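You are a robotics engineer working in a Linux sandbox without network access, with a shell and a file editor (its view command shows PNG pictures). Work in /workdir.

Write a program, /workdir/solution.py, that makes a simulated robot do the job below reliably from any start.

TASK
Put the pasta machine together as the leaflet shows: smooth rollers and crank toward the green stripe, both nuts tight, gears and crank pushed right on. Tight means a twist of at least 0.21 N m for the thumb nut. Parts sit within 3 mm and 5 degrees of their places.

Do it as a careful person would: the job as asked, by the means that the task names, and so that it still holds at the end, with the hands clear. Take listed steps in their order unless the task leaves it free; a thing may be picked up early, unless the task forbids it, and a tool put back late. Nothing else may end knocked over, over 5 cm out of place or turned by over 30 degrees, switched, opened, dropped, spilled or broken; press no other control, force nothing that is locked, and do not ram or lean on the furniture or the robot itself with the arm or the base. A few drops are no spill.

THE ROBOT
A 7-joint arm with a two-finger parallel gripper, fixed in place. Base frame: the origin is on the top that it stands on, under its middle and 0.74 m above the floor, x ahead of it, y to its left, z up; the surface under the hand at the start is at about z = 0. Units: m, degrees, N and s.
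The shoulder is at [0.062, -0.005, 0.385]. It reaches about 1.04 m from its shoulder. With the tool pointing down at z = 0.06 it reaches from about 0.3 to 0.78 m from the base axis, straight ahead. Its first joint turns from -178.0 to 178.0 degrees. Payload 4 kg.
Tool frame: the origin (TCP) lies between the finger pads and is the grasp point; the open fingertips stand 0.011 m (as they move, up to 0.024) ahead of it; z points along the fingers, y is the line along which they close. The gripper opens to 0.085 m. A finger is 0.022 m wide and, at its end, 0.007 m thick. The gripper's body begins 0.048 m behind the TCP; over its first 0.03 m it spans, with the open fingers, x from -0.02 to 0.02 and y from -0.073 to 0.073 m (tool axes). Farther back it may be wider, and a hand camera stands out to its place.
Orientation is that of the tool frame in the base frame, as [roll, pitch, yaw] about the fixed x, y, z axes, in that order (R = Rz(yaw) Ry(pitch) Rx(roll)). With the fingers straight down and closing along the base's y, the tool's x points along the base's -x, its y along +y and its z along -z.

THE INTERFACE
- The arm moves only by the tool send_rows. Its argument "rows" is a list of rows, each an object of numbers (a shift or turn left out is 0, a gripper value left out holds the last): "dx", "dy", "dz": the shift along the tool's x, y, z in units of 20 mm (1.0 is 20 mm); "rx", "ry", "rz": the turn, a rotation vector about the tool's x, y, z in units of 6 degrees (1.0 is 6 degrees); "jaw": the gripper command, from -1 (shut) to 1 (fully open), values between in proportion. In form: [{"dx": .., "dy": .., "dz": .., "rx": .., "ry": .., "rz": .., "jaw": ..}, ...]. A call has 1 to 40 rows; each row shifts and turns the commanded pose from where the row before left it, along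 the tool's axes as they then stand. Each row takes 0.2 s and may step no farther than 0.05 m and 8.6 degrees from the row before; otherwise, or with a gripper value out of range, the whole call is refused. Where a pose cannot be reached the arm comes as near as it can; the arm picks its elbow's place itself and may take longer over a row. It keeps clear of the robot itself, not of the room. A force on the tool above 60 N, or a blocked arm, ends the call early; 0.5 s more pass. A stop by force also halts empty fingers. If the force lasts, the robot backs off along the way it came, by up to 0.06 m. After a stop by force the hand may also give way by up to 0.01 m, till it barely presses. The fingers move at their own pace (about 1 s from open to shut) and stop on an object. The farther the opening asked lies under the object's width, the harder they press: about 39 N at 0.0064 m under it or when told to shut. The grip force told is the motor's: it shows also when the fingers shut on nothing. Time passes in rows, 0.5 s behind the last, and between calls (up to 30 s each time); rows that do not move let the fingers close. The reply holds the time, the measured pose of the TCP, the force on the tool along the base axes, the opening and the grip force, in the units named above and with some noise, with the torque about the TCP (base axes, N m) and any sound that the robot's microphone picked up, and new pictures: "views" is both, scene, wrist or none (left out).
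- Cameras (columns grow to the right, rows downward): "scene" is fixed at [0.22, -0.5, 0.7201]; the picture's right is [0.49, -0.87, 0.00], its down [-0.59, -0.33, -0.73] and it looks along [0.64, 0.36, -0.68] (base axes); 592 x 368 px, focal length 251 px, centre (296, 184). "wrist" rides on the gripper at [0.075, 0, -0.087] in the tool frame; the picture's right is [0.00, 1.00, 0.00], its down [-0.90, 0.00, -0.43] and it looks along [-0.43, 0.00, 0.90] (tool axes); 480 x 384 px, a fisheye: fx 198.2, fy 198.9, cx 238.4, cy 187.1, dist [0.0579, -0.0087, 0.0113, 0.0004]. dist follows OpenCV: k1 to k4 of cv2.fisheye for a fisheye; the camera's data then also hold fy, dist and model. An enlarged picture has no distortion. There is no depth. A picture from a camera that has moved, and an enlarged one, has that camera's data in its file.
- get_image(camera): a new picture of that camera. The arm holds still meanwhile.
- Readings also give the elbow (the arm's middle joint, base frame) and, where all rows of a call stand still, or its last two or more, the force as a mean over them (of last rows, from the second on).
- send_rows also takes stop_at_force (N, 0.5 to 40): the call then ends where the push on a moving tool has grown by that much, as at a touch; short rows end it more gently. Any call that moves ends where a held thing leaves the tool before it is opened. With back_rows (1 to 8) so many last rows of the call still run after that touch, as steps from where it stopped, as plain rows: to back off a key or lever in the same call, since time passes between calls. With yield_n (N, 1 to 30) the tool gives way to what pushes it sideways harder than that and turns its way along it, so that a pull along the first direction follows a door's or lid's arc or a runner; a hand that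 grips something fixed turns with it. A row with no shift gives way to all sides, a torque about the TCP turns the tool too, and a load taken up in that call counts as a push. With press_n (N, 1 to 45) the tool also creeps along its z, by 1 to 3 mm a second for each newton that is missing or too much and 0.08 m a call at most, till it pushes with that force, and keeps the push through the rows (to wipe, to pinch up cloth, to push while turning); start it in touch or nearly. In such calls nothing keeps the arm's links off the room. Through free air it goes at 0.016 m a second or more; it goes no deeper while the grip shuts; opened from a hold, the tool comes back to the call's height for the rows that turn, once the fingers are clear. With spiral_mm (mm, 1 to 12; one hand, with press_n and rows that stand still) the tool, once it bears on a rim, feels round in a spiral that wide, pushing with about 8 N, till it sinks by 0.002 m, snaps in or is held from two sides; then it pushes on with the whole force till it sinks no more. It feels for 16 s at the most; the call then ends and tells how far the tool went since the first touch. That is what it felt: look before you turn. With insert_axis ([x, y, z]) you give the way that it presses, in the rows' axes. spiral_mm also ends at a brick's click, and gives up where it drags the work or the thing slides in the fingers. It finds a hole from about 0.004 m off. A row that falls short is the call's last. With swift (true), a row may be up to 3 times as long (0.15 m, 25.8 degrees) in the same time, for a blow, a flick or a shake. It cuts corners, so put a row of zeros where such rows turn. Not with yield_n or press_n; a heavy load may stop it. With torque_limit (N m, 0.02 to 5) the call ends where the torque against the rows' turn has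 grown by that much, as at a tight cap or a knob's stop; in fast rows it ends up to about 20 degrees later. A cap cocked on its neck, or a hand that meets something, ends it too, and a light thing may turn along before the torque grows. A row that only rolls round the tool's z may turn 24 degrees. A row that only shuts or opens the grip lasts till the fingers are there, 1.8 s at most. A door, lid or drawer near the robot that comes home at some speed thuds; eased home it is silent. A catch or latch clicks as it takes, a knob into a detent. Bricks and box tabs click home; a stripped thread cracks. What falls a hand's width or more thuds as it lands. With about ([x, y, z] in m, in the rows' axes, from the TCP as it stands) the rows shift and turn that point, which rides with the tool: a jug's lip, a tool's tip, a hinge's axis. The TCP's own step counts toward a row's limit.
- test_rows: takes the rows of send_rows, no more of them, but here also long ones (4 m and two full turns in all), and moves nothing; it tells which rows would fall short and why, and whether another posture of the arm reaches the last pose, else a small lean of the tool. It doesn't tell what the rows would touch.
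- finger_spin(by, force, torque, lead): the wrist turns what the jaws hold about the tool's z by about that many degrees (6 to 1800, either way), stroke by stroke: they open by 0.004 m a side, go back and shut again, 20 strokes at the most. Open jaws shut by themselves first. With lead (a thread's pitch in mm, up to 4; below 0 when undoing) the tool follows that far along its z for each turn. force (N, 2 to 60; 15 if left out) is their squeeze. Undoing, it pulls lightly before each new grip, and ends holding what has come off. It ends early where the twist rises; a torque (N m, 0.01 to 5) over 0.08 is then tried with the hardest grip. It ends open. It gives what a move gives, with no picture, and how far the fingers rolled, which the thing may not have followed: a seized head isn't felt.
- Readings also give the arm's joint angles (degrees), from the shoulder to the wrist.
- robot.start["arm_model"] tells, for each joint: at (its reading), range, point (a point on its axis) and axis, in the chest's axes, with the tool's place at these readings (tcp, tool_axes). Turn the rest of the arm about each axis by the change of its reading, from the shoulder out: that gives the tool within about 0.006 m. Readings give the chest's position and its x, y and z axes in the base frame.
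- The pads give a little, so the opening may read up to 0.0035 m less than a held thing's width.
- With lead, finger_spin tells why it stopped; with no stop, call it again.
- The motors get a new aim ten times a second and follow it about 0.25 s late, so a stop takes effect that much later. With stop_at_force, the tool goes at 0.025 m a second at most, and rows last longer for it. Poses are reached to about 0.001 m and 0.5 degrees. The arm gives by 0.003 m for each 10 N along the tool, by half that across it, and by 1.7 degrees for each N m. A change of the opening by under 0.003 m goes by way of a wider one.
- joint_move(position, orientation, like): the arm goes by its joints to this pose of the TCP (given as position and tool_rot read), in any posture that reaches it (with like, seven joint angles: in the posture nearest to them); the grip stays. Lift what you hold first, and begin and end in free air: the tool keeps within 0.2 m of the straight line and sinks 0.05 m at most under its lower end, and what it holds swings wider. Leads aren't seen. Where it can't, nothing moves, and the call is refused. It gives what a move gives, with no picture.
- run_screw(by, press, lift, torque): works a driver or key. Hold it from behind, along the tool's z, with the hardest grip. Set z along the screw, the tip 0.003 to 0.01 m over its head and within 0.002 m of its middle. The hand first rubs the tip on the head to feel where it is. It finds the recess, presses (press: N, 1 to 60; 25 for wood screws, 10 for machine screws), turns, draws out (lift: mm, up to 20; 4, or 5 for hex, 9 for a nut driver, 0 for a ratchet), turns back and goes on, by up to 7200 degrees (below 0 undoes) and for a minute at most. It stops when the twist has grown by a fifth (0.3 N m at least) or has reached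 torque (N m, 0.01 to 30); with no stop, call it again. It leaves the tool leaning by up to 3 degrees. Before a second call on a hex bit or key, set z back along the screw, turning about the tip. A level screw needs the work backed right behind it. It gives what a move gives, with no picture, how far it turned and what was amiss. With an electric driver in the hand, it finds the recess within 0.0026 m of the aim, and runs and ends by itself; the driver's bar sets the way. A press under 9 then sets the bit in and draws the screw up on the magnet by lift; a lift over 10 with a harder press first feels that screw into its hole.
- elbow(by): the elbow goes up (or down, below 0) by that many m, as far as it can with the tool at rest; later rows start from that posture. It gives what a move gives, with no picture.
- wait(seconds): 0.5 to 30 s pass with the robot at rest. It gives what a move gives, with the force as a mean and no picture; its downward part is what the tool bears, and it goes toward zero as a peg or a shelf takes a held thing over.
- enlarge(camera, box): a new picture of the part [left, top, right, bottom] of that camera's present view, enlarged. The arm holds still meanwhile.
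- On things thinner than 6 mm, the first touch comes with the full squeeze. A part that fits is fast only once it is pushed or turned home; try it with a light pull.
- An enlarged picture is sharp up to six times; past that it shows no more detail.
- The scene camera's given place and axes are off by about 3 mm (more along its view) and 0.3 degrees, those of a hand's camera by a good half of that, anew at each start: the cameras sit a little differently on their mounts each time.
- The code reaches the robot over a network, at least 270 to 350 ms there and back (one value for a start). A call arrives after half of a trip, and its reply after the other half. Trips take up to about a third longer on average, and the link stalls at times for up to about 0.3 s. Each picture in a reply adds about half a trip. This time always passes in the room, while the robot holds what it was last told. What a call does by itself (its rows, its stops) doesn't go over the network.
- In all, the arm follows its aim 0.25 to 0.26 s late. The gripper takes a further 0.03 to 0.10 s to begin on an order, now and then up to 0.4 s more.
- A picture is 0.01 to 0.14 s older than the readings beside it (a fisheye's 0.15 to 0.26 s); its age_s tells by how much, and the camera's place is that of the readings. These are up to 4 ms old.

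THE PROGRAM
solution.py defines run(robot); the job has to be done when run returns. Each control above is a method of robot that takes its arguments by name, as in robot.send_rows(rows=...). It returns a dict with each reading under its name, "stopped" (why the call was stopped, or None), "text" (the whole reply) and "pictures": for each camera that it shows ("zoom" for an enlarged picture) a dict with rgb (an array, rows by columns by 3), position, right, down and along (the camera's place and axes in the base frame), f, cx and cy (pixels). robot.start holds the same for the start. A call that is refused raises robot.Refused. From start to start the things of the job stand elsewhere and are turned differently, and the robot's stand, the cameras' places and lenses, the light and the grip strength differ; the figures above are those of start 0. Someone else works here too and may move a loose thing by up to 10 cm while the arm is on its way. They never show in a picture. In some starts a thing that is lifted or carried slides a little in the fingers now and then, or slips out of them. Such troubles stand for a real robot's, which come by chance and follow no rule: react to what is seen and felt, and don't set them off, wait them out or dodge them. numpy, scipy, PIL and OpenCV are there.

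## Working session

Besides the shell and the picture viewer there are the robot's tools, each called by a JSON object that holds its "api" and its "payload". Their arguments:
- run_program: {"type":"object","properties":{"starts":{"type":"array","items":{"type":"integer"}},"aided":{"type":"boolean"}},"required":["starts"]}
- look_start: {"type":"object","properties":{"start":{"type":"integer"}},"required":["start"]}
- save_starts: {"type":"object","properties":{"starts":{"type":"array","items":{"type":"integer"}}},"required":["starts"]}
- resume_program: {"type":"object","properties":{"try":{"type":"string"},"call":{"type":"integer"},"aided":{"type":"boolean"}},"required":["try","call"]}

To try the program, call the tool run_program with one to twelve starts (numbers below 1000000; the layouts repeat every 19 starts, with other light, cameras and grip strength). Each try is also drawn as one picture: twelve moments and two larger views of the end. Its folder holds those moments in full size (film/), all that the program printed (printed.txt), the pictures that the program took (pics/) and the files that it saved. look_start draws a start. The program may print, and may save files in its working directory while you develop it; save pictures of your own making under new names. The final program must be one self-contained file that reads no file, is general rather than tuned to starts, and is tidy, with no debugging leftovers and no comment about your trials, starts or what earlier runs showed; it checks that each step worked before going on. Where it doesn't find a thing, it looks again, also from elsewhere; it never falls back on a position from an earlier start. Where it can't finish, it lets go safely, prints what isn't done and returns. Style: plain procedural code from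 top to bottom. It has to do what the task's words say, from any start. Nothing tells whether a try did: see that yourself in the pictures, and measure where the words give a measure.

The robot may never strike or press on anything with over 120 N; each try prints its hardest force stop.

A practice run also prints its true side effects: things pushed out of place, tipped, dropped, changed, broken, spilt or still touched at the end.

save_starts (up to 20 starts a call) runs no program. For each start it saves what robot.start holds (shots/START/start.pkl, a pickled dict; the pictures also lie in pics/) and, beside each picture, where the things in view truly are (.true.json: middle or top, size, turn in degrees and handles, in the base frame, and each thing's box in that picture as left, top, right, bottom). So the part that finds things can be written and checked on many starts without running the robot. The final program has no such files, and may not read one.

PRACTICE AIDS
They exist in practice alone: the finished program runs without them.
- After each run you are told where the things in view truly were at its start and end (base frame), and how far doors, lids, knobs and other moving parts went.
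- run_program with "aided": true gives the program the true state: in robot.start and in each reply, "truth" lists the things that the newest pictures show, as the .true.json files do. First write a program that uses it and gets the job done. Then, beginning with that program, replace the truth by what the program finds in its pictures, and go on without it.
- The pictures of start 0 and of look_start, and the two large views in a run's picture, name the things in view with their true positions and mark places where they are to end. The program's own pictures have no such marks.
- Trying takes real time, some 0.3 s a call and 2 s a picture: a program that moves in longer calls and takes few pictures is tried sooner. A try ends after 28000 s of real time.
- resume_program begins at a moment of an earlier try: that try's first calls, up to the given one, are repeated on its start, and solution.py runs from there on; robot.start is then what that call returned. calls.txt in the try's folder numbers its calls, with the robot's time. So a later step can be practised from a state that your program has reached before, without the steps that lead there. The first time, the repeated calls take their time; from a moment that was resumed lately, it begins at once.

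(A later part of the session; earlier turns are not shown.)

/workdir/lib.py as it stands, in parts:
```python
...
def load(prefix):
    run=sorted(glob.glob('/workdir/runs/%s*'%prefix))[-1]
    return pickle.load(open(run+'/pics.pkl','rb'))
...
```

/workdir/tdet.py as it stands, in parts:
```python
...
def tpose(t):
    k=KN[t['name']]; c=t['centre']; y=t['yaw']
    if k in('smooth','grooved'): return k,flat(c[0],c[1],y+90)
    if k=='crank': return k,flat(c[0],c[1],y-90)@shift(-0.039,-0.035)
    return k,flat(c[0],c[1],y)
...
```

```bash
cd /workdir && cat src/i_hand.py src/j_steps.py
```

```text
# ---------------------------------------------------------------- taking, checking and letting go

def draw_out():
    """Draw the held part slowly clear of what it lay on or in; returns whether it came free."""
    start, world, boxes = S["tool"], obstacles(), SHAPES[S["held"]["kind"]]["boxes"]
    paths = []
    for way in (Z, -start[:3, 2]):
        path = [shift(*way * far) @ start for far in np.arange(0.025, 0.22, 0.01)]
        clear = [clearance(placed(T @ S["grip"], boxes), world) > 0.008 for T in path[:-1]] + [True]
        paths.append(path[:clear.index(True) + 1])
    for path in sorted(paths, key=lambda path: room_for(path, S["gap"], world) < 0):
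        if not follow(path[-1:], step=0.005, stop_at_force=10) or not holding():
            return True
        follow([start], step=0.005, stop_at_force=10)
    return False


def take(part, way):
    """Grip a loose part and lift it; returns whether it is in the hand."""
    kind, G = part["kind"], way["pose"]
    part["tries"] = part.get("tries", 0) + 1
    set_gap(way["width"] + OPEN)
    travel(part["pose"] @ G @ shift(z=-BACK))
    before = part["pose"]
    close = photograph(corners_of(SHAPES[kind], before, 0.012), "close_" + kind)
    seen, share = fit_close(kind, before, [close], level_moves(part), others_than(part))
    log("  close", kind, fmt(inv(before) @ seen), "%.2f" % share)
    if share < 0.4 or apart(before, seen)[0] > 0.005:
        return False
    part["pose"] = seen
    T = seen @ G
    if follow([T @ shift(z=-0.035), T], rest=1, stop_at_force=6) and apart(S["tool"], T)[0] > 0.002:
        follow([T @ shift(z=-BACK)])
        return False
    off = untwist(inv(S["tool"]) @ T) * [1, 0, 1, 0, 1, 0]
    set_gap(0)
    S["held"], S["grip"], S["width"] = part, twist(off) @ inv(G), way["width"]
    if not holding() or (part["astray"] and not draw_out()):
        let_go(OPEN)
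        return False
    if not part["astray"]:
        follow([shift(z=0.025) @ S["tool"]], step=0.008)
    still_holding()
    part["tries"] = 0
    return True


def let_go(opening=0.006):
    """Open the fingers a little and draw them back."""
    set_gap(S["width"] + opening)
    S["held"] = None
    follow([S["tool"] @ shift(z=-0.04)], step=0.012)


def check_grip():
    """Measure from a picture how the held part sits between the fingers; returns whether it has slid."""
    kind, T = S["held"]["kind"], S["tool"] @ S["grip"]
    deepest = {"frame": 0.026, "chute": 0.016}.get(kind, 0.006)
    view = photograph(corners_of(SHAPES[kind], T, 0.008), "held_" + kind)
    pads = inv(T) @ tool_of(view) @ shift(z=fingertip(S["gap"]) - 0.006)
    x, y, z = pads[:3, :3].T
    free = np.array([np.r_[x, 0, 0, 0], np.r_[z, 0, 0, 0], np.r_[np.cross(pads[:3, 3], y), y]])
    others = others_than(S["held"])
    seen, share = fit_close(kind, T, [view], free, others, 0.0003)
    ranges = span(0.012, 0.001), np.arange(-0.002, deepest, 0.001), span(0.24, 0.02)
    starts = [T] + ([] if kind in TEETH or share > 0.75 else slide_to_edges(SHAPES[kind], T, [view], ranges, free, others, 2.5))
    moved, better = max((fit_close(kind, start, [view], free, others, 0.002) for start in starts), key=lambda result: result[1])
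    log("  held", kind, fmt(inv(pads) @ inv(T) @ seen @ pads), "%.2f" % share, fmt(inv(pads) @ inv(T) @ moved @ pads), "%.2f" % better)
    if better > share + 0.1:
        seen, share = moved, better
    slid = untwist(inv(pads) @ inv(T) @ seen @ pads)
    if share < 0.45 or (abs(slid[0]) < 0.0012 and abs(slid[2]) < 0.002 and abs(slid[4]) < np.radians(1.5)):
        return False
    S["grip"] = inv(tool_of(view)) @ seen
    log("  SLID")
    return True


def entry_of(goal):
    return shift(*goal["entry"]) @ goal["pose"] @ inv(S["grip"])


def bring(goal):
    """Carry the held part to where it enters its goal."""
    travel(entry_of(goal))
    check_grip()


def set_down(goal):
    """Put the held part on the table."""
    bring(goal)
    follow([shift(z=0.004) @ goal["pose"] @ inv(S["grip"])], step=0.005, stop_at_force=4)
    follow([shift(z=-0.001) @ goal["pose"] @ inv(S["grip"])], step=0.001, stop_at_force=2)
    part = S["held"]
    let_go(OPEN)
    part.update(as_it_lies(part["kind"], goal["pose"]))


def shift_aside(part, ways, world):
    """Move a part to a free spot from which it can be taken in one of the ways; returns whether that could be tried."""
    kind = part["kind"]
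    plan = way_to_free_spot(part, shifting_grasps(kind), kind, ways, world)
    log("stage", kind, plan and (fmt(plan[0]["pose"] @ DOWN), fmt(inv(S["machine"]) @ plan[1]["pose"])))
    if plan is not None and take(part, plan[0]):
        set_down(plan[1])
    return plan is not None


def stand_up(part, ways, world):
    """Tip a gear onto its rim at a free spot; returns whether that could be tried."""
    slants = [tipping(cost, yaw, tilt) for tilt, cost in ((-50, 0), (-44, 4), (42, 10), (48, 10)) for yaw in range(0, 360, 20)]
    plan = way_to_free_spot(part, slants, "wheel", ways, world)
    log("stand", plan and (fmt(plan[0]["pose"] @ DOWN), fmt(inv(S["machine"]) @ plan[1]["spot"])))
    if plan is not None and take(part, plan[0]):
        set_down(plan[1])
    return plan is not None


def lay_down(part):
    """Bring a part that is astray to a free spot, turning it at least part of the way up; returns whether that could be tried."""
    world = obstacles(part)
    for kind, rests in ways_to_rest(part["kind"]):
        holds = (hold for hold in holds_from_any_side(part, rests) if room_to_pick(part["kind"], part["pose"], hold, world) >= 0.001)
        easy = [way for way in grasps(kind) or shifting_grasps(kind) if way["cost"] < 15]
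        plan = way_to_free_spot(part, list(itertools.islice(holds, 40)), kind, easy, world)
        log("stage lay", kind, plan and (plan[0]["width"], round(plan[0]["cost"]), fmt(plan[0]["pose"] @ DOWN), fmt(inv(S["machine"]) @ plan[1]["pose"])))
        if plan is not None:
            if take(part, plan[0]):
                set_down(plan[1])
            return True
    return False


def slide_chute(part, ways, world):
    """Slide the chute over the table by its fin till it can be taken; returns whether that could be tried."""
    options = [(far * side, grips) for grips in (ways, grasps("chute")) for far in np.arange(0.03, 0.22, 0.015) for side in (1, -1)]
    for far, grips in options:
        path = [part["pose"] @ shift(y=k) for k in np.linspace(0, far, 7)]
        eaves = [apply(T, [(x, y, 0) for x in span(0.064, 0.016) for y in (-0.055, 0.055)]) for T in path[1:]]
        ends = [path[-1] @ shift(y=-k * np.sign(far)) for k in (0, 0.012)]
        if room_on_table(np.array(eaves), world).min() < 0.004 or not all(can_pick("chute", T, grips, world) for T in ends):
            continue
        for G, gap in astride_fin():
            hands = [T @ G for T in path]
            if room_for(hands + [hands[k] @ shift(z=-BACK) for k in (0, -1)], gap, world) < 0.004:
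                continue
            log("stage drag%d" % (far * 1000), fmt(G @ DOWN))
            set_gap(gap)
            travel(hands[0] @ shift(z=-BACK))
            if not follow([hands[0]], step=0.005, stop_at_force=5):
                follow([hands[-1]], step=0.005, stop_at_force=12)
                part["pose"] = shift(*(S["tool"] - hands[0])[:2, 3]) @ part["pose"] @ shift(y=-0.005 * np.sign(far))
            follow([S["tool"] @ shift(z=-0.04)], step=0.012)
            return True
    return False


def clear_round(part):
    """Shift the nearest loose neighbour well away from a part; returns whether that could be tried."""
    own = footprint(part["kind"], part["pose"])
    kept_free = placed(shift(*middle_of(part)[:2]), [box((-220, 220), (-220, 220), (0, 2))])
    near = [other for other in others_than(part) if not (other["fitted"] or other["astray"] or other["kind"] == "leaflet")]
    near.sort(key=lambda other: (clearance(own, footprint(other["kind"], other["pose"])), apart(other["pose"], part["pose"])[0]))
    for other in near[:3]:
        easy = [way for way in shifting_grasps(other["kind"]) if way["cost"] < 15]
        if in_sight(other) and shift_aside(other, easy, joined([obstacles(other), kept_free])):
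            return True
    return False


def fetch(kind, goals):
    """Take a part of a kind so that it can go to one of the goals, by way of a free spot if need be; returns that goal."""
    awkward = []
    for attempt in range(14):
        if not loose_parts(kind):
            find_again(kind, [])
        parts = [part for part in loose_parts(kind) if not any(part is other for other in awkward)]
        if not parts:
            break
        part = min(parts, key=lambda part: (not part["astray"], part["kind"] != kind, apart(part["pose"], goals[0]["pose"])[0]))
        if part.get("tries", 0) > 1 or not in_sight(part):
            find_again(kind, [forget(part)])
            continue
        world = obstacles(part)
        fitting = [dict(goal, pose=goal["pose"] @ CRANK_OVER) for goal in goals] if part["kind"] == "crank over" else goals
        plan = best_way(part, grasps(part["kind"]), fitting)
        log("plan", part["kind"], fmt(inv(S["machine"]) @ part["pose"]), plan and (fmt(plan[0]["pose"] @ DOWN), fmt(inv(S["machine"]) @ plan[1]["pose"])))
        if plan is not None:
            if take(part, plan[0]):
                return plan[1]
            continue
        if part["astray"]:
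            tried = lay_down(part)
        elif part["kind"] == "gear":
            tried = stand_up(part, suited(kind, goals, world), world) or shift_aside(part, shifting_grasps("gear")[:1], world)
        else:
            ways = suited(part["kind"], fitting, world)
            tried = shift_aside(part, ways, world) or kind == "chute" and slide_chute(part, ways, world)
        if not tried and (len(parts) > 1 or not clear_round(part)):
            awkward.append(part)
    raise Trouble("it could not be taken")


# ---------------------------------------------------------------- the leaflet's steps

STUD_TOP, SHAFT_END, FRAME_FACE, AXIS = 170, 108, 88, 115
# The parts in the leaflet's order, with their places on the base (mm; x along the rollers, y away from the stripe).
BUILD = [("frame", -80, 0, 10), ("frame", 80, 0, 10), ("chute", 0, 0, 10), ("smooth", 0, -47, 103), ("smooth", 0, -22, 103),
         ("grooved", 0, 22, 103), ("grooved", 0, 47, 103), ("bar", -80, 0, 120.5), ("bar", 80, 0, 120.5), ("tie", 0, 0, 143),
         ("nut", -80, 0, 153), ("nut", 80, 0, 153), ("wheel", -95, -47, 103), ("wheel", -95, -22, 103),
         ("wheel", -95, 22, 103), ("wheel", -95, 47, 103), ("crank", 88, -47, 105)]


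def make_room(step):
    """Shift each part that the next one on the machine would shut in, while it can still be reached."""
    built = [placed(S["machine"] @ shift(x * MM, y * MM, z * MM), SHAPES[kind]["boxes"]) for kind, x, y, z in BUILD]
    ground = [placed(np.eye(4), [TABLE] + STAND)]
    ground += [placed(part["pose"], SHAPES[part["kind"]]["boxes"]) for part in S["parts"] if part["kind"] in ("base", "leaflet")]
    for kind in sorted({family(kind) for kind, *place in BUILD[step + 1:]}):
        ways = [way for way in shifting_grasps(kind) if way["cost"] < 55]
        for part in loose_parts(kind):
            now, then = (can_pick(kind, part["pose"], ways, joined(ground + built[:n])) for n in (step, step + 1))
            if now and not then and in_sight(part):
                shift_aside(part, [way for way in ways if way["cost"] < 15], joined([obstacles(part)] + built))


def height_over(goal):
    """How far the held part still is from its goal, along the way in."""
    return ((S["tool"] @ S["grip"])[:3, 3] - goal["pose"][:3, 3]) @ unit(goal["entry"])


def pose_over(goal, height):
    return shift(*unit(goal["entry"]) * height) @ goal["pose"] @ inv(S["grip"])


def advance(goal, until, force, mouths=()):
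    """Move the held part straight along its way in, slowly past each mouth, till it is so far from the goal."""
    heights = [height_over(goal)]
    while len(heights) == 1 or abs(heights[-1] - until) > 1e-6:
        step = 0.0015 if any(-0.003 < heights[-1] - mouth < 0.008 for mouth in mouths) else 0.005
        heights.append(heights[-1] + np.clip(until - heights[-1], -step, step))
    follow([shift(*unit(goal["entry"]) * (height - heights[0])) @ S["tool"] for height in heights[1:]], stop_at_force=force)
    still_holding()


def feel_for_hole(goal):
    axis = S["tool"][:3, :3].T @ -unit(goal["entry"])
    send([{"dz": 0.0}] * 10, press_n=8, spiral_mm=3, insert_axis=axis.tolist())
    still_holding()


def slide_in(goal, mouths, slack, beyond):
    """Move the held part in past each mouth that it may catch on; returns whether it got to within the slack."""
    if not follow([pose_over(goal, mouths[0] + 0.005)], step=0.005, rest=1, stop_at_force=6):
        settle(pose_over(goal, mouths[0] + 0.005))
    still_holding()
    for attempt, force in enumerate((4.5, 7, 7, 8)):
        advance(goal, -beyond, force, mouths)
        log("  in", "%.1f" % (height_over(goal) / MM))
        stuck = attempt > 0 or any(abs(height_over(goal) - mouth) < 0.003 for mouth in mouths[:-1])
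        if stuck and height_over(goal) >= slack:
            check_grip()
        if height_over(goal) < slack:
            return True
        if stuck and attempt < 3:
            feel_for_hole(goal)
    return False


def insert(goal, mouths, slack=0.0018, beyond=0.003):
    """Bring the held part to its goal; where it catches, back out, look and try again."""
    for attempt in range(3):
        bring(goal)
        if slide_in(goal, mouths, slack, beyond):
            log("  seat", S["held"]["kind"], fmt(inv(goal["pose"]) @ S["tool"] @ S["grip"]))
            return
        advance(goal, np.linalg.norm(goal["entry"]), 25)
    raise Trouble("it did not go in")


def finish(T):
    part = S["held"]
    let_go()
    part["pose"], part["fitted"] = T, True
    return part


def fit_on_studs(kind, x, z):
    """Slide a frame, a bearing bar or the tie bar down the studs."""
    over = STUD_TOP + (26 if kind == "frame" else 12) - z
    goal = fetch(kind, [goal_at(x, 0, z, turned, (0, 0, over)) for turned in BOTH_WAYS])
    lugs = 13.5 * MM * (kind == "bar")
    insert(goal, [(STUD_TOP - z) * MM - lugs] + ([lugs + 0.002] if lugs else []) + [0])
    finish(goal["pose"])


def fit_chute():
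    goal = fetch("chute", [goal_at(0, 0, 10, turned, (0, 0, 170)) for turned in BOTH_WAYS])
    insert(goal, [0.004, 0])
    finish(goal["pose"])


def fit_roller(kind, y):
    """Lower a roller into its slots; beside another the hand leans away from that, and lets go a little early if it must."""
    goals = [goal_at(0, y, AXIS + higher, turn(X, roll) @ turned @ shift(z=-0.012), (0, 0, 42 - higher), abs(roll) / 3 + 3 * higher)
             for turned in BOTH_WAYS for roll in (0, -20, -28, -35, -45, -55, 20, 35, 45) for higher in (0, 3, 6, 9, 12)]
    goal = fetch(kind, goals)
    still_in = np.linalg.norm(goal["entry"]) - 0.042
    insert(goal, [0.029 + still_in, 0.02 + still_in, 0], 0.003, 0.001)
    finish(S["machine"] @ shift(0, y * MM, 0.103))


def fit_nut(x):
    """Set a nut on its stud and spin it down till it is tight."""
    goal = fetch("nut", [goal_at(x, 0, 153, turn(Z, yaw), (0, 0, 29)) for yaw in range(0, 360, 18)])
    insert(goal, [0.017, 0.009], 0.011)
    tight = False
    for attempt in range(5):
        why = note(S["robot"].finger_spin(by=1800, force=20, torque=0.3, lead=1.25))["stopped"] or ""
        log("  nut over", height_over(goal), why)
        slipped_at = re.search(r"about ([\d.]+) N m", why)
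        tight = "rose to the torque" in why or (slipped_at and float(slipped_at.group(1)) > 0.25)
        if tight:
            break
    part, S["held"] = S["held"], None
    follow([S["tool"] @ shift(z=-0.04)], step=0.012)
    part["pose"], part["fitted"] = goal["pose"], True
    if not tight:
        raise Trouble("it did not come tight")


def push_home(side, y, face, home, gap):
    """Push along a shaft with the sides of the fingers; face and home (mm from the middle) are where the part ends now and should."""
    poses = [[S["machine"] @ shift(side * (x + 11) * MM, y * MM, 0.108) @ turn(Z, yaw) @ DOWN @ shift(z=-fingertip(gap))
              for x in (face + 4, home - 4)] for yaw in (0, 180)]
    poses = [pair for pair in poses if all(joints_for(T) is not None for T in pair)]
    if not poses:
        raise Trouble("it cannot be reached to be pushed on")
    outside, inside = min(poses, key=lambda pair: apart(pair[0], S["tool"])[1])
    set_gap(gap)
    travel(shift(z=0.03) @ outside)
    follow([outside], step=0.005, rest=1, stop_at_force=5)
    for force in (5, 8, 11):
        follow([inside], step=0.0015, stop_at_force=force)
        reached = side * apply(inv(S["machine"]), S["tool"][:3, 3])[0] / MM - 11
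        log("  pushed to", reached)
        if reached < home + 1.2:
            break
    follow([outside, shift(z=0.04) @ outside], step=0.01)
    if reached > home + 2:
        raise Trouble("it did not go right on")


def fit_gear(y):
    """Set a gear on the end of its shaft, then push it up to the frame."""
    goal = fetch("wheel", [goal_at(-SHAFT_END - 1, y, AXIS, turned @ shift(z=-0.012), (-15, 0, 0)) for turned in BOTH_WAYS])
    insert(goal, [0.006, 0], -0.001, 0.0025)
    part = finish(goal["pose"])
    push_home(-1, y, SHAFT_END + 8, FRAME_FACE + 14, 0.012)
    part["pose"] = S["machine"] @ shift(-0.095, y * MM, 0.103)


def crank_at(x, roll):
    return S["machine"] @ shift(x * MM, -0.047, AXIS * MM) @ turn(X, roll) @ shift(z=-0.01)


def fit_crank():
    """Set the crank on the front roller's shaft, lead it down by its handle, then push it up to the frame."""
    goals = []
    for roll in (30, 20, 10, 0, -10):
        handle = np.array([apply(crank_at(91, angle), (0, 0.07, 0.01)) for angle in np.linspace(roll, -90, 13)])
        goals.append({"pose": crank_at(91, roll), "cost": abs(roll) / 5, "entry": S["machine"][:3, 0] * 0.027,
                      "onward": handle - handle[0]})
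    goal = fetch("crank", goals)
    insert(goal, [0.017, 0], 0.003, 0.002)
    start = S["tool"]
    for k in range(0, 12, 3):
        follow([shift(*move) @ start for move in goal["onward"][k + 1:k + 4]], step=0.004, stop_at_force=15)
    part = finish(crank_at(91, -90))
    push_home(1, -47, FRAME_FACE + 38, FRAME_FACE + 28, 0.012)
    part["pose"] = crank_at(FRAME_FACE, -90)


def fit_part(kind, x, y, z):
    if kind == "chute":
        fit_chute()
    elif kind in ("smooth", "grooved"):
        fit_roller(kind, y)
    elif kind == "nut":
        fit_nut(x)
    elif kind == "wheel":
        fit_gear(y)
    elif kind == "crank":
        fit_crank()
    else:
        fit_on_studs(kind, x, z)
```

```bash
cd /workdir && cat m1.py dry.py mk.py src/dbg.py ed.py dall.sh lg.sh; cat x3.py
```

```text
def setup():
    g = find_base()
    S["parts"] = [{"kind": "base", "pose": g, "fitted": True}, {"kind": "leaflet", "pose": g @ shift(y=0.16), "fitted": False}]
    S["table"] = S["machine"] = S["parts"][0]["pose"] = calibrate(g)
    survey()
    for p in S["parts"]: log("  part", p["kind"], fmt(inv(S["machine"]) @ p["pose"]), "%.2f" % p.get("score", 0))


def after(k):
    part = [p for p in S["parts"] if p["fitted"] and apart(p["pose"], S["machine"] @ shift(*np.array(BUILD[k][1:]) * MM))[0] < 0.02 and p["kind"] == BUILD[k][0]][-1]
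    view = photograph(corners_of(SHAPES[part["kind"]], part["pose"], 0.01), "check_" + part["kind"])
    seen, share = fit_close(part["kind"], part["pose"], view, np.eye(6)[:3], others_than(part))
    log("  check", part["kind"], fmt(inv(part["pose"]) @ seen), "%.2f" % share)


def step_for(k):
    def step():
        for attempt in range(4):
            try:
                make_room(k)
                fit_part(*BUILD[k])
                after(k)
                return
            except Dropped:
                log("DROPPED", S["held"]["kind"]); print("dropped", S["held"]["kind"])
                S["held"] = None
                reply = S["robot"].get_image(camera="wrist"); keep("drop", reply["pictures"]["wrist"])
                snap("drop", (0, 0, 0), 0.5)
                follow([lifted(S["tool"], 0.06)])
                survey()
                for p in S["parts"]:
                    if not p["fitted"]: log("  part", p["kind"], fmt(inv(S["machine"]) @ p["pose"]), "%.2f" % p.get("score", 0))
        raise Trouble("dropped too often")
    return step


def final():
    set_gap(0.085)
    for x, y in ((-0.1, -0.03), (0.12, -0.03), (0, 0)):
        T = look_from(apply(S["machine"], (x * 1.5, y, 0.1)), 0.28)
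        if T is not None:
            travel(T)
            photograph(apply(S["machine"], [(x + a, b, c) for a in (-0.07, 0.07) for b in (-0.08, 0.08) for c in (0.01, 0.17)]), "final")
    print("done")
NAMES = "frame1 frame2 chute roller1 roller2 roller3 roller4 bar1 bar2 tie nut1 nut2 gear1 gear2 gear3 gear4 crank".split()
STEPS = [("setup", setup)] + [(n, step_for(k)) for k, n in enumerate(NAMES)] + [("final", final)]


def run(robot):
    S.update(parts=[], held=None, mount=np.zeros(6))
    first = restore(robot)
    note(robot.start)
    if first is None:
        S["lens"] = view_of(robot.start["pictures"]["wrist"])
        S["scene"] = {k: v for k, v in view_of(robot.start["pictures"]["scene"]).items() if k not in ("rgb", "tones")}
    else:
        S.setdefault("table", S["machine"])
    names = [n for n, f in STEPS]
    try:
        for name, step in STEPS[names.index(first) if first else 0:names.index(LAST) + 1 if "LAST" in globals() else None]:
            mark(name)
            step()
            snap("after_" + name)
        mark("end")
    except Exception as e:
        import traceback
        log("TROUBLE", traceback.format_exc()); print("TROUBLE", name, repr(e))
        snap("trouble", (0, 0, 0), 0.5); keep("trouble", S["robot"].get_image(camera="wrist")["pictures"]["wrist"])
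    dump()
# dry run of the planner: no physics, no pictures.  python3 dry.py MAINS layouts [seed]
exec(open('tdet.py').read().split("if __name__")[0])
for f in sys.argv[1].split(','): exec(compile(open(f).read(),f,'exec'))
LAY=pickle.load(open('tmp/layouts.pkl','rb'))
KNOWN=[(470.5,-95.5,135),(540.7,-95.5,135),(540.7,95.5,45),(470.5,95.5,45),(540.5,166.5,45),(450,115,180),(450,315,180),(505.5,-60.3,135)]
OUT=[]
VERB='-v' in sys.argv
def log(*a):
    s=' '.join(str(x) for x in a)
    if VERB: print(s)
    elif s.startswith(('stage','TROUBLE','stand None')): OUT.append(s)
def trace(r): pass
def snap(*a,**k): pass
class Fake:
    class Refused(Exception): pass
    def __init__(s): s.T=flat(0.36,0.25,0,0.33)@DOWN; s.gap=0.085; s.t=0; s.calls=0
    def reply(s,stopped=None):
        q=joints_for(s.T,40); s.calls+=1; s.t+=0.9
        if q is None: OUT.append('unreachable'); q=np.zeros(7)
        return {'position':s.T[:3,3].copy(),'tool_rot':Rotation.from_matrix(s.T[:3,:3]).as_euler('xyz',degrees=True),'finger_gap':s.gap,'contact_force':[0,0,0],'wrist_torque':[0,0,0],'joint angles':q,'stopped':stopped,'text':''}
    def send_rows(s,rows,**o):
        for r in rows:
            d=np.array([r.get(k,0) for k in('dx','dy','dz')])*0.02
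            s.T=s.T@twist(np.r_[d,np.radians(6)*np.array([r.get(k,0) for k in('rx','ry','rz')])])
            s.t+=max(0.2,np.linalg.norm(d)/0.025 if 'stop_at_force' in o else 0)
            if 'jaw' in r:
                s.gap=(r['jaw']+1)*0.0425; s.t+=0.6
                if r['jaw']==-1: s.gap=s.last-OPEN
                s.last=s.gap
        return s.reply()
    def elbow(s,by): return s.reply()
    def finger_spin(s,**k): s.gap=0.042; return s.reply('the twist at the wrist rose to the torque asked for')
def photograph(*a,**k): S['robot'].t+=1; return {}
def refine(part,*a,**k): S['aim']=part; return 0.9
def fit_close(kind,T,*a): S["aim"]={"kind":kind}; return T,0.9
def after(k): pass
def check_grip(): S['robot'].t+=1
def look_again(part):
    return look_at_table(middle_of(part)*[1,1,0],0.19,0.38)
def survey(*a): OUT.append('SURVEY')
def layout(i,seed=0):
    M,P=LAY[i]; M=min((flat(x*MM,y*MM,a) for x,y,a in KNOWN),key=lambda K:apart(K,M)[0]+apart(K,M)[1]/100)
    S.clear(); S.update(held=None,mount=np.zeros(6),machine=M,table=M,robot=Fake())
    S['parts']=[{'kind':'base','pose':M,'fitted':True},{'kind':'leaflet','pose':M@shift(y=0.2),'fitted':False}]+[{'kind':k,'pose':T,'fitted':False} for k,T in P]
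    rng=np.random.default_rng(seed*100+i)
    def free(kind,T,skip=None,gap=0.02):
        m=apply(inv(M),corners_of(SHAPES[kind],T))
        return m[:,1].min()>-0.25 and clearance(footprint(kind,T),joined([placed(np.eye(4),STAND)]+[footprint(p['kind'],p['pose']) for p in S['parts'] if p is not skip]))>gap
    for k in range(300):
        if (k or not seed) and clearance(footprint('leaflet',S['parts'][1]['pose']),joined([footprint(p['kind'],p['pose']) for p in S['parts'][2:]]))>0.005: break
        S['parts'][1]['pose']=M@shift(rng.uniform(-0.12,0.1),rng.uniform(0.15,0.24))@turn(Z,rng.uniform(-8,8))
    while True:
        T=M@shift(rng.uniform(-0.25,0.25),rng.uniform(-0.22,0.1))
        if free('nut',T): break
    S['parts'].append({'kind':'nut','pose':T,'fitted':False})
    if seed:
        for p in [S['parts'][j] for j in rng.permutation(np.arange(2,len(S['parts'])))[:5]]:
            for k in range(50):
                a=rng.uniform(0,6.28); r=rng.uniform(0.03,0.1); T=shift(r*np.cos(a),r*np.sin(a))@p['pose']@turn(Z,rng.uniform(-15,15))
                if free(p['kind'],T,p,0.015): p['pose']=T; break
    note(S['robot'].reply())
if __name__=='__main__':
  for i in eval(sys.argv[2]):
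    layout(i,int(sys.argv[3]) if len(sys.argv)>3 and sys.argv[3].isdigit() else 0); OUT.clear(); t=time.time(); res=[]
    for name,step in STEPS[1:-1]:
        n=len(OUT); t1=time.time()
        try: step()
        except Trouble as e: OUT.append('TROUBLE %s'%e); S['held']=None
        if len(OUT)>n: res.append(name+': '+'; '.join(dict.fromkeys(o if VERB else (o[:6]+o.split()[1]+(' None' if o.endswith('None') else '') if o.startswith('stage') else o) for o in OUT[n:])))
        if time.time()-t1>8: res.append('%s slow %.0f'%(name,time.time()-t1))
    print(i,'cpu %.0f sim %.0f calls %d'%(time.time()-t,S['robot'].t,S['robot'].calls),' | '.join(res),flush=True)
import sys,glob,pickle,base64
# mk.py MAIN [last=NAME] [from=RUN:MARK[:AS]]
s=''.join(open(f).read() for f in sorted(glob.glob('src/[a-z]_*.py'))+['src/dbg.py']+sys.argv[1].split(','))
for a in sys.argv[2:]:
    k,v=a.split('=')
    if k=='last': s+='\nLAST=%r\n'%v
    if k=='from':
        run,name,*rest=v.split(':'); run=sorted(glob.glob('runs/%s*'%run))[-1]
        call,blob=pickle.load(open(run+'/marks.pkl','rb'))[name]
        s+='\nRESUME=(%r,%d,%r)\n'%(rest[0] if rest else name,call,base64.b64encode(blob).decode()); print('resume try',run[5:],'call',call)
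open('solution.py','w').write(s); compile(s,'solution.py','exec')


import pickle, time as _time
DBG = {"pics": {}, "n": 0, "calls": 0, "t0": _time.time()}
np.set_printoptions(precision=4, suppress=True, linewidth=200)
def log(*a):
    with open("log.txt", "a") as f:
        print(*a, file=f)
def fmt(T):
    return "(%.1f %.1f %.1f | %.1f %.1f %.1f)" % (*(T[:3, 3] * 1000), *Rotation.from_matrix(T[:3, :3]).as_euler("xyz", degrees=True))
def trace(reply):
    T = inv(S["machine"]) @ S["tool"] if "machine" in S else S["tool"]
    R = S["machine"][:3, :3] if "machine" in S else np.eye(3)
    known = ("time_s", "position", "tool_rot", "contact_force", "wrist_torque", "finger_gap", "grasp_force", "joint angles", "elbow", "chest", "joints allow", "mean force")
    extra = [l for l in reply["text"].split("\n") if not l.startswith(known)]
    extra = [l.replace("the force on the tool changed by as much as was asked", "FORCE").split("; the commanded pose")[0].replace("out of reach, approached as far as the arm can", "short") for l in extra]
    log("    #%d t%.0f" % (DBG["calls"], reply["time_s"]), fmt(T @ DOWN), "F", np.round(S["force"] @ R, 1), "M", np.round(np.array(reply["wrist_torque"]) @ R, 2), "g%.1f/%.0f" % (S["gap"] * 1000, reply["grasp_force"]), "q", *np.round(S["joints"]).astype(int), *extra)
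def keep(name, pic, **more):
    DBG["n"] += 1
    DBG["pics"]["%03d_%s" % (DBG["n"], name)] = dict(pic, tool=S["tool"], gap=S["gap"], grip=S.get("grip") if S.get("held") else None,
        parts=[dict(p) for p in S["parts"]], held=S["held"] and S["held"]["kind"], **more)
def dump():
    DBG["pics"]["info"] = {"mount": S["mount"], "machine": S.get("machine"), "wood": S.get("wood"), "truth": S["robot"].start.get("truth")}
    pickle.dump(DBG["pics"], open("pics.pkl", "wb"))
    pickle.dump(DBG.get("marks", {}), open("marks.pkl", "wb"))
def mark(name):
    state = {k: v for k, v in S.items() if k not in ("robot", "reply")}
    state["lens"] = {k: v for k, v in S["lens"].items() if k not in ("rgb", "tones")}
    DBG.setdefault("marks", {})[name] = (DBG["calls"], pickle.dumps(state))
    log("== MARK", name, "call", DBG["calls"], "real %.0f" % (_time.time() - DBG["t0"]))
class Counted:
    def __init__(self, robot): self._r = robot
    def __getattr__(self, name):
        f = getattr(self._r, name)
        if name in ("start", "Refused"): return f
        def g(**k):
            DBG["calls"] += 1
            return f(**k)
        return g
def restore(robot):
    import base64
    S["robot"] = Counted(robot)
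    if "RESUME" not in globals(): return None
    S.update(pickle.loads(base64.b64decode(RESUME[2]))); DBG["calls"] = RESUME[1]
    return RESUME[0]
def snap(name, point=(0, 0, 0.11), half=0.14):
    v = S["scene"]
    px = project(v, apply(inv(v["told"]), apply(S["machine"], point))); d = np.linalg.norm(apply(inv(v["told"]), apply(S["machine"], point)))
    h = half / d * v["f"][0]
    reply = S["robot"].enlarge(camera="scene", box=[int(max(px[0]-h,0)), int(max(px[1]-h,0)), int(min(px[0]+h,592)), int(min(px[1]+h,368))])
    keep(name, reply["pictures"]["zoom"], truth=reply.get("truth"))
    if "crank" in name: log("   truth", [t for t in (reply.get("truth") or []) if "crank" in str(t)])
def sub(f,a,b):
    f='/workdir/'+f; s=open(f).read(); assert s.count(a)==1,(f,a,s.count(a)); open(f,'w').write(s.replace(a,b))
def cut(f,a,b,new):
    f='/workdir/'+f; s=open(f).read(); i=s.index(a); j=s.index(b,i) if b else len(s); open(f,'w').write(s[:i]+new+s[j:])
#!/bin/bash
# dall.sh [seed] [layouts]
L=${2:-list(range(19))}
python3 dry.py m1.py "($L)[0::2]" ${1:-0} > tmp/d0.txt 2>&1 &
python3 dry.py m1.py "($L)[1::2]" ${1:-0} > tmp/d1.txt 2>&1
wait; cat tmp/d0.txt tmp/d1.txt | sed 's/stage //g; s/TROUBLE/!!/g; s/it could not be taken/ntk/g; s/ calls [0-9]*//' | sort -n
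#!/bin/bash
# lg.sh RUN [from-mark] : log without routine motion lines
f=$(ls -d runs/$1* | tail -1)/log.txt
sed -n "/MARK ${2:-}/,\$p" $f | grep -v "^   still" | awk '/^    #/ { if ($0 ~ /stopped|went|refus|spiral|click|thud|sound|crack|fell|slid/) print; next } {print}' | cut -c1-${W:-230}


class Done(Exception): pass
TN = {"frame": "side frame", "bar": "bearing bar", "chute": "pasta chute", "smooth": "smooth roller", "grooved": "grooved roller",
      "gear": "roller gear", "wheel": "roller gear", "tie": "tie bar", "crank": "roller crank", "nut": "thumb nut"}
HOW = {}


def insert(goal, *a):
    part, frac, tumble = S["held"], HOW["frac"], HOW["tumble"]
    if tumble:
        travel(lifted(S["tool"], 0.1))
        for axis, sign in ((X, 1), (X, -1), (Y, 1), (Y, -1)):
            U = S["tool"] @ turn(axis, sign * tumble)
            if joints_for(U) is not None and clearance(moving_boxes(U, S["gap"]), obstacles()) > 0.01:
                follow([U]); break
        set_gap(S["width"] + 0.03)
    else:
        path = route(S["tool"], entry_of(goal), S["gap"])
        rows = []
        for P, Q in zip([S["tool"]] + path[:-1], path):
            rows += rows_between(P, Q, 0.035, 7.5)
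        k = min(int(frac * len(rows)), len(rows) - 1)
        rows = rows[:k + 3] + [{"dz": 0.0}] * 6
        k += 3 * (frac >= 1)
        rows[k] = dict(rows[k], jaw=float((S["width"] + 0.012) / 0.0425 - 1))
        for i in range(0, len(rows), 40): send(rows[i:i + 40])
    kind = part["kind"]
    where = apply(S["tool"] @ S["grip"], corners_of(SHAPES[kind], np.eye(4)).mean(0))
    S["held"] = None
    S["parts"] = [p for p in S["parts"] if p is not part]
    follow([lifted(S["tool"], 0.08)])
    set_gap(0.085)
    S["robot"].wait(seconds=3)
    reply = note(S["robot"].send_rows(rows=[{"dz": 0.0}], views="both"))
    same = [t for t in reply.get("truth") or [] if t["name"] == TN[kind]]
    known = [middle_of(p) for p in S["parts"] if family(p["kind"]) == family(kind)]
    new = [t for t in same if all(np.linalg.norm(np.array(t["centre"])[:2] - m[:2]) > (0.03 if kind == "crank" else 0.012) for m in known)]
    spot = np.array(new[0]["centre"]) if new else where * [1, 1, 0]
    keep("scene_" + kind, reply["pictures"]["scene"], truth=new, where=where, spot=spot)
    log("DROP", kind, frac, tumble, np.round(apply(inv(S["machine"]), where) * 1000), "->", np.round(apply(inv(S["machine"]), spot) * 1000), [(t["yaw"], t["tilt"], t["foot_top_z"]) for t in new])
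    if spot[2] > -0.05:
        views_round(spot + np.random.uniform(-0.03, 0.03, 3) * [1, 1, 0], 0.15)
    if new:
        corners = corners_of(SHAPES[kind], np.eye(4))
        T = flat(*spot[:2], new[0]["yaw"] + 90 * (kind in ("smooth", "grooved")) - 90 * (kind == "crank"), spot[2]) @ shift(*-(corners.min(0) + corners.max(0)) / 2)
        S["parts"].append({"kind": kind, "pose": T, "fitted": True, "rough": True})
    raise Done


def drops(plan):
    def step():
        for k, frac, tumble in plan:
            HOW.update(frac=frac, tumble=tumble)
            try:
                fit_part(*BUILD[k])
            except Done:
                pass
            except Trouble as e:
                log("trouble", k, e)
                if S["held"]: let_go(0.02)
    return step
STEPS += [("e1", drops([(2, 0.5, 0), (3, 0.4, 0), (5, 0.6, 0), (0, 0.55, 0), (1, 0.85, 0), (7, 0.5, 0), (8, 0, 60), (9, 0.5, 0), (10, 0.5, 0), (11, 0, 55), (16, 0.5, 0)])), ("stop", final),
          ("e2", drops([(3, 1.0, 0), (4, 0.8, 0), (5, 0.88, 0), (6, 0.75, 0)])), ("stop2", final),
          ("e3", drops([(7, 0.85, 0), (8, 1.0, 0), (9, 0.85, 0), (10, 0.9, 0), (11, 1.0, 0), (12, 1.0, 0), (13, 1.0, 0), (14, 0.6, 0), (16, 1.0, 0)])), ("stop3", final)]
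```

```bash
cd /workdir; grep -l "   moved" runs/*/log.txt; grep -h "   moved" runs/*/log.txt | cut -c1-160 | head -20; ls runs | tail -30
```

```text
runs/020_start33/log.txt
   moved crank [(np.float64(0.7174117565155029), '(262.3 88.1 0.0 | 0.0 0.0 68.8)')]
   moved bar [(np.float64(0.6441547870635986), '(330.5 155.7 0.0 | 0.0 0.0 -125.2)')]
   moved gear []
006_start7
007_start13
007_start2
007_start6
008_start0
008_start10
008_start13
008_start17
008_start3
008_start5
009_start3
010_start3
011_start3
012_start10
012_start13
013_start13
014_start13
015_start13
016_start13
017_start13
018_start13
019_start19
019_start20
019_start21
019_start26
019_start29
019_start33
020_start33
021_start20
022_start33
```

```bash
cd /workdir && ls runs/019_start26; cat runs/019_start26/printed.txt | head -20; cat st.py t17.py t17.sh lib.py; sed -n 1,25p tdet.py
```

```text
calls.txt
film
film.png
log.txt
marks.pkl
pics
pics.pkl
printed.txt
solution.py
dropped chute
done
# exec this: state(run, mark) loads S from a run's marks, with the fake robot
exec(open('dl.py').read())
from collections import Counter
def state(run,name):
    run=sorted(glob.glob('runs/%s*'%run))[-1]
    S.clear(); S.update(pickle.loads(pickle.load(open(run+'/marks.pkl','rb'))[name][1])); S['robot']=Fake(); S['robot'].T=S['tool']; S['robot'].gap=S['gap']; S.setdefault('table',S['machine'])
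def why(kind,place,way,world):
    T=place@way['pose']
    way_in=[T,T@shift(z=-0.015),T@shift(z=-0.035),T@shift(z=-BACK),shift(z=0.025)@T]
    for U in way_in:
        if joints_for(U) is None:
            q=joints_for(U,90)
            return 'ik' if q is None else 'j'+''.join(str(k+1) for k in range(7) if not JOINT_LOW[k]<q[k]<JOINT_HIGH[k])
    for U in way_in:
        mb=moving_boxes(U,way['width']+OPEN,False)
        if clearance(mb,world)<0.001:
            for j in range(len(world[0])):
                for i in range(len(mb[0])):
                    if clearance(tuple(a[i:i+1] for a in mb),tuple(a[j:j+1] for a in world))<0.001: return 'h%d-w%d@%s'%(i,j,np.round(apply(inv(S['machine']),world[0][j])*1000).astype(int))
    return 'ok' if room_to_pick(kind,place,way,world)>=0.001 else 'own'
def why_put(goal,hold,world):
    T = goal["pose"] @ hold.get("lying", np.eye(4)) @ hold["pose"]
    way = [shift(*(goal["entry"] * k)) @ T for k in (1, 0.5, 0.15, 0)] + [shift(*move) @ T for move in goal.get("onward", [])[::3]]
    way+=[way[-1] @ shift(z=-0.02), way[-1] @ shift(z=-0.04)]
    for U in way:
        if joints_for(U) is None:
            q=joints_for(U,90)
            return 'ik' if q is None else 'j'+''.join(str(k+1) for k in range(7) if not JOINT_LOW[k]<q[k]<JOINT_HIGH[k])
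    for U in way:
        mb=moving_boxes(U,hold['width']+0.006,False)
        if clearance(mb,world)<0.001:
            for j in range(len(world[0])):
                for i in range(len(mb[0])):
                    if clearance(tuple(a[i:i+1] for a in mb),tuple(a[j:j+1] for a in world))<0.001: return 'h%d-w%d@%s'%(i,j,np.round(apply(inv(S['machine']),world[0][j])*1000).astype(int))
    return 'ok'
exec(open('lib.py').read())
def cases(run):
    P=load(run); out=[]
    for k,p in P.items():
        if '_scene_' in k: out.append({'name':run[:3]+':'+k,'kind':family(k.split('_')[-1]),'p':p,'pics':[],'info':P['info']})
        if '_round' in k: out[-1]['pics'].append(p)
    return [c for c in out if c['pics']]
def use(c):
    S.update(mount=c['info']['mount'],wood=c['info']['wood'],machine=c['info']['machine'],table=c['info']['machine'],held=None)
    S['parts']=[dict(q) for q in c['pics'][0]['parts']]
    return [vw(p) for p in c['pics']]
def crop(v,kind,T,size=240,others=()):
    px=project(v,apply(inv(camera_of(v)),corners_of(SHAPES[kind],T))); m=(px.min(0)+px.max(0))/2; h=max((px.max(0)-px.min(0)).max()/2+12,30)
    k=size/2/h; im=cv2.warpAffine(v['rgb'][:,:,::-1],np.array([[k,0,size/2-k*m[0]],[0,k,size/2-k*m[1]]]),(size,size),flags=cv2.INTER_CUBIC)
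    im=np.clip(im*1.3,0,255).astype(np.uint8)
    pts,d=visible_edges(SHAPES[kind],T,v,others,step=0.003)
    for u in project(v,apply(inv(camera_of(v))@T,pts)): cv2.circle(im,tuple(int(round(a)) for a in (u-m)*k+size/2),1,(0,255,0),-1)
    return im
if __name__=='__main__':
  ims=[]
  for run in sys.argv[1:]:
    solved=[]
    for c in cases(run):
        views=use(c); kind=c['kind']
        rough=[q for q in S['parts'] if q.get('rough')]
        S['parts']=[q for q in S['parts'] if not q.get('rough')]+solved
        t=time.time(); r=find_fallen(kind,views,c['p']['spot']+[0.05,-0.04,0],S['parts'])
        tr=c['p']['truth']
        print(c['name'],'%.1fs'%(time.time()-t),len(r),[(np.round(apply(inv(S['machine']),x['centre'])*1000),x['tilt']) for x in tr])
        for x in r[:2]: print('    %.2f %.2f %.2f %.2f'%x[:4],np.round(apply(inv(S['machine']),middle_of({'kind':kind,'pose':x[4]}))*1000),fmt(inv(S['machine'])@x[4]))
        if r:
            solved.append({'kind':kind,'pose':r[0][4],'fitted':False})
            ims+=[crop(v,kind,r[0][4]) for v in views[1:4:2]]
  sheet(ims,6)
(python3 t17.py 020_start33 > tmp/o1.txt; cp tmp/a.png tmp/a1.png) & (sed 's/sheet(ims,6)/cv2.imwrite("tmp\/a2.png",np.vstack([np.hstack(ims[i:i+6]) for i in range(0,len(ims),6)]))/' t17.py > tmp/t17b.py; python3 tmp/t17b.py 022_start33 > tmp/o2.txt); wait; cat tmp/o1.txt tmp/o2.txt; python3 -c "
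import cv2,numpy as np
cv2.imwrite('tmp/a.png',np.vstack([cv2.imread('tmp/a1.png'),cv2.imread('tmp/a2.png')]))"
import glob,pickle,sys,time
for f in sorted(glob.glob('/workdir/src/[a-z]_*.py'))+['/workdir/src/dbg.py']:
    exec(compile(open(f).read(),f,'exec'))
def log(*a): print(*a)
def load(prefix):
    run=sorted(glob.glob('/workdir/runs/%s*'%prefix))[-1]
    return pickle.load(open(run+'/pics.pkl','rb'))
def vw(p):
    S['gap']=p.get('gap',0.085); return view_of(p)
def overlay(v,items,sc=2,gain=1.3,crop=None):
    im=cv2.resize(np.clip(v['rgb'][:,:,::-1]*gain,0,255).astype(np.uint8),None,fx=sc,fy=sc,interpolation=cv2.INTER_CUBIC)
    for k,T in items:
        pts,d=visible_edges(SHAPES[k],T,v,step=0.003)
        for u in project(v,apply(inv(camera_of(v))@T,pts)):
            cv2.circle(im,(int(round((u[0]+.5)*sc-.5)),int(round((u[1]+.5)*sc-.5))),1,(0,255,0),-1)
    return im
def sheet(ims,cols):
    ims=list(ims); h=max(i.shape[0] for i in ims); w=max(i.shape[1] for i in ims)
    ims=[np.pad(i,((0,h-i.shape[0]),(0,w-i.shape[1]),(0,0))) for i in ims]
    while len(ims)%cols: ims.append(np.zeros_like(ims[0]))
    cv2.imwrite('/workdir/tmp/a.png',np.vstack([np.hstack(ims[j:j+cols]) for j in range(0,len(ims),cols)]))
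exec(open('lib.py').read())
KN={'side frame':'frame','bearing bar':'bar','pasta chute':'chute','smooth roller':'smooth','grooved roller':'grooved','roller gear':'gear','tie bar':'tie','roller crank':'crank','thumb nut':'nut'}
def tpose(t):
    k=KN[t['name']]; c=t['centre']; y=t['yaw']
    if k in('smooth','grooved'): return k,flat(c[0],c[1],y+90)
    if k=='crank': return k,flat(c[0],c[1],y-90)@shift(-0.039,-0.035)
    return k,flat(c[0],c[1],y)
if __name__=='__main__':
  for s in sys.argv[1:]:
    P=load(s); S.clear(); S['mount']=P['info']['mount']; S['table']=S['machine']=P['info']['machine']
    V=[vw(p) for n,p in P.items() if 'survey' in n]
    S['parts']=[{'kind':'base','pose':S['machine'],'fitted':True}]; S['held']=None
    t=time.time(); take_stock(V)
    print(s,'%.1f s'%(time.time()-t))
    TT=[tpose(t) for t in P['info']['truth']]
    for kind in COUNTS:
        row=[]
        for p in S['parts'][1:]:
            k,T,sc=p['kind'],p['pose'],p['score']; p['share']=0
            if k=='wheel' and kind=='gear': row.append('WHEEL')
            if k!=kind: continue
            d,U=min([(np.linalg.norm(T[:2,3]-U[:2,3]),U) for kk,U in TT if kk==k]+[(9,None)],key=lambda x:x[0])
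            if d<0.02: row.append('%.2f/%.2f[%.1f,%.1f]'%(sc,p['share'],d*1000,0 if k in('nut','gear') else (heading(T)-heading(U)+90)%180-90))
            else:
                m=inv(S['machine'])@T; row.append('%.2f/%.2f(%d,%d,%d)'%(sc,p['share'],m[0,3]*1000,m[1,3]*1000,heading(m)))
```

```bash
cd /workdir && cat dl.py; cat > t20.py <<'E'
exec(open('tdet.py').read().split("if __name__")[0])
for run in sorted(glob.glob('runs/0[01][089]_*')+glob.glob('runs/01[2-8]*')):
    try:
        P=pickle.load(open(run+'/pics.pkl','rb')); M=pickle.load(open(run+'/marks.pkl','rb'))
        st=pickle.loads(M['frame1'][1])
    except Exception as e: continue
    out=[]
    for k,T in [tpose(t) for t in P['info']['truth']]:
        d=min([np.linalg.norm(p['pose'][:2,3]-T[:2,3]) for p in st['parts'] if p['kind']==k]+[9])
        if d>0.004: out.append((k,round(d*1000)))
    print(run,out)
E
python3 t20.py
```

```text
import sys
_a=sys.argv; sys.argv=['x',_a[1] if len(_a)>1 and _a[1].endswith('.py') else 'm1.py']
exec(open('dry.py').read().replace("if __name__=='__main__':\n  for i in eval","if 0:\n  for i in eval"))
sys.argv=_a
runs/009_start3 []
runs/012_start10 []
runs/012_start13 []
runs/019_start19 []
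runs/019_start20 []
runs/019_start21 []
runs/019_start26 []
runs/019_start29 []
runs/019_start33 []
```

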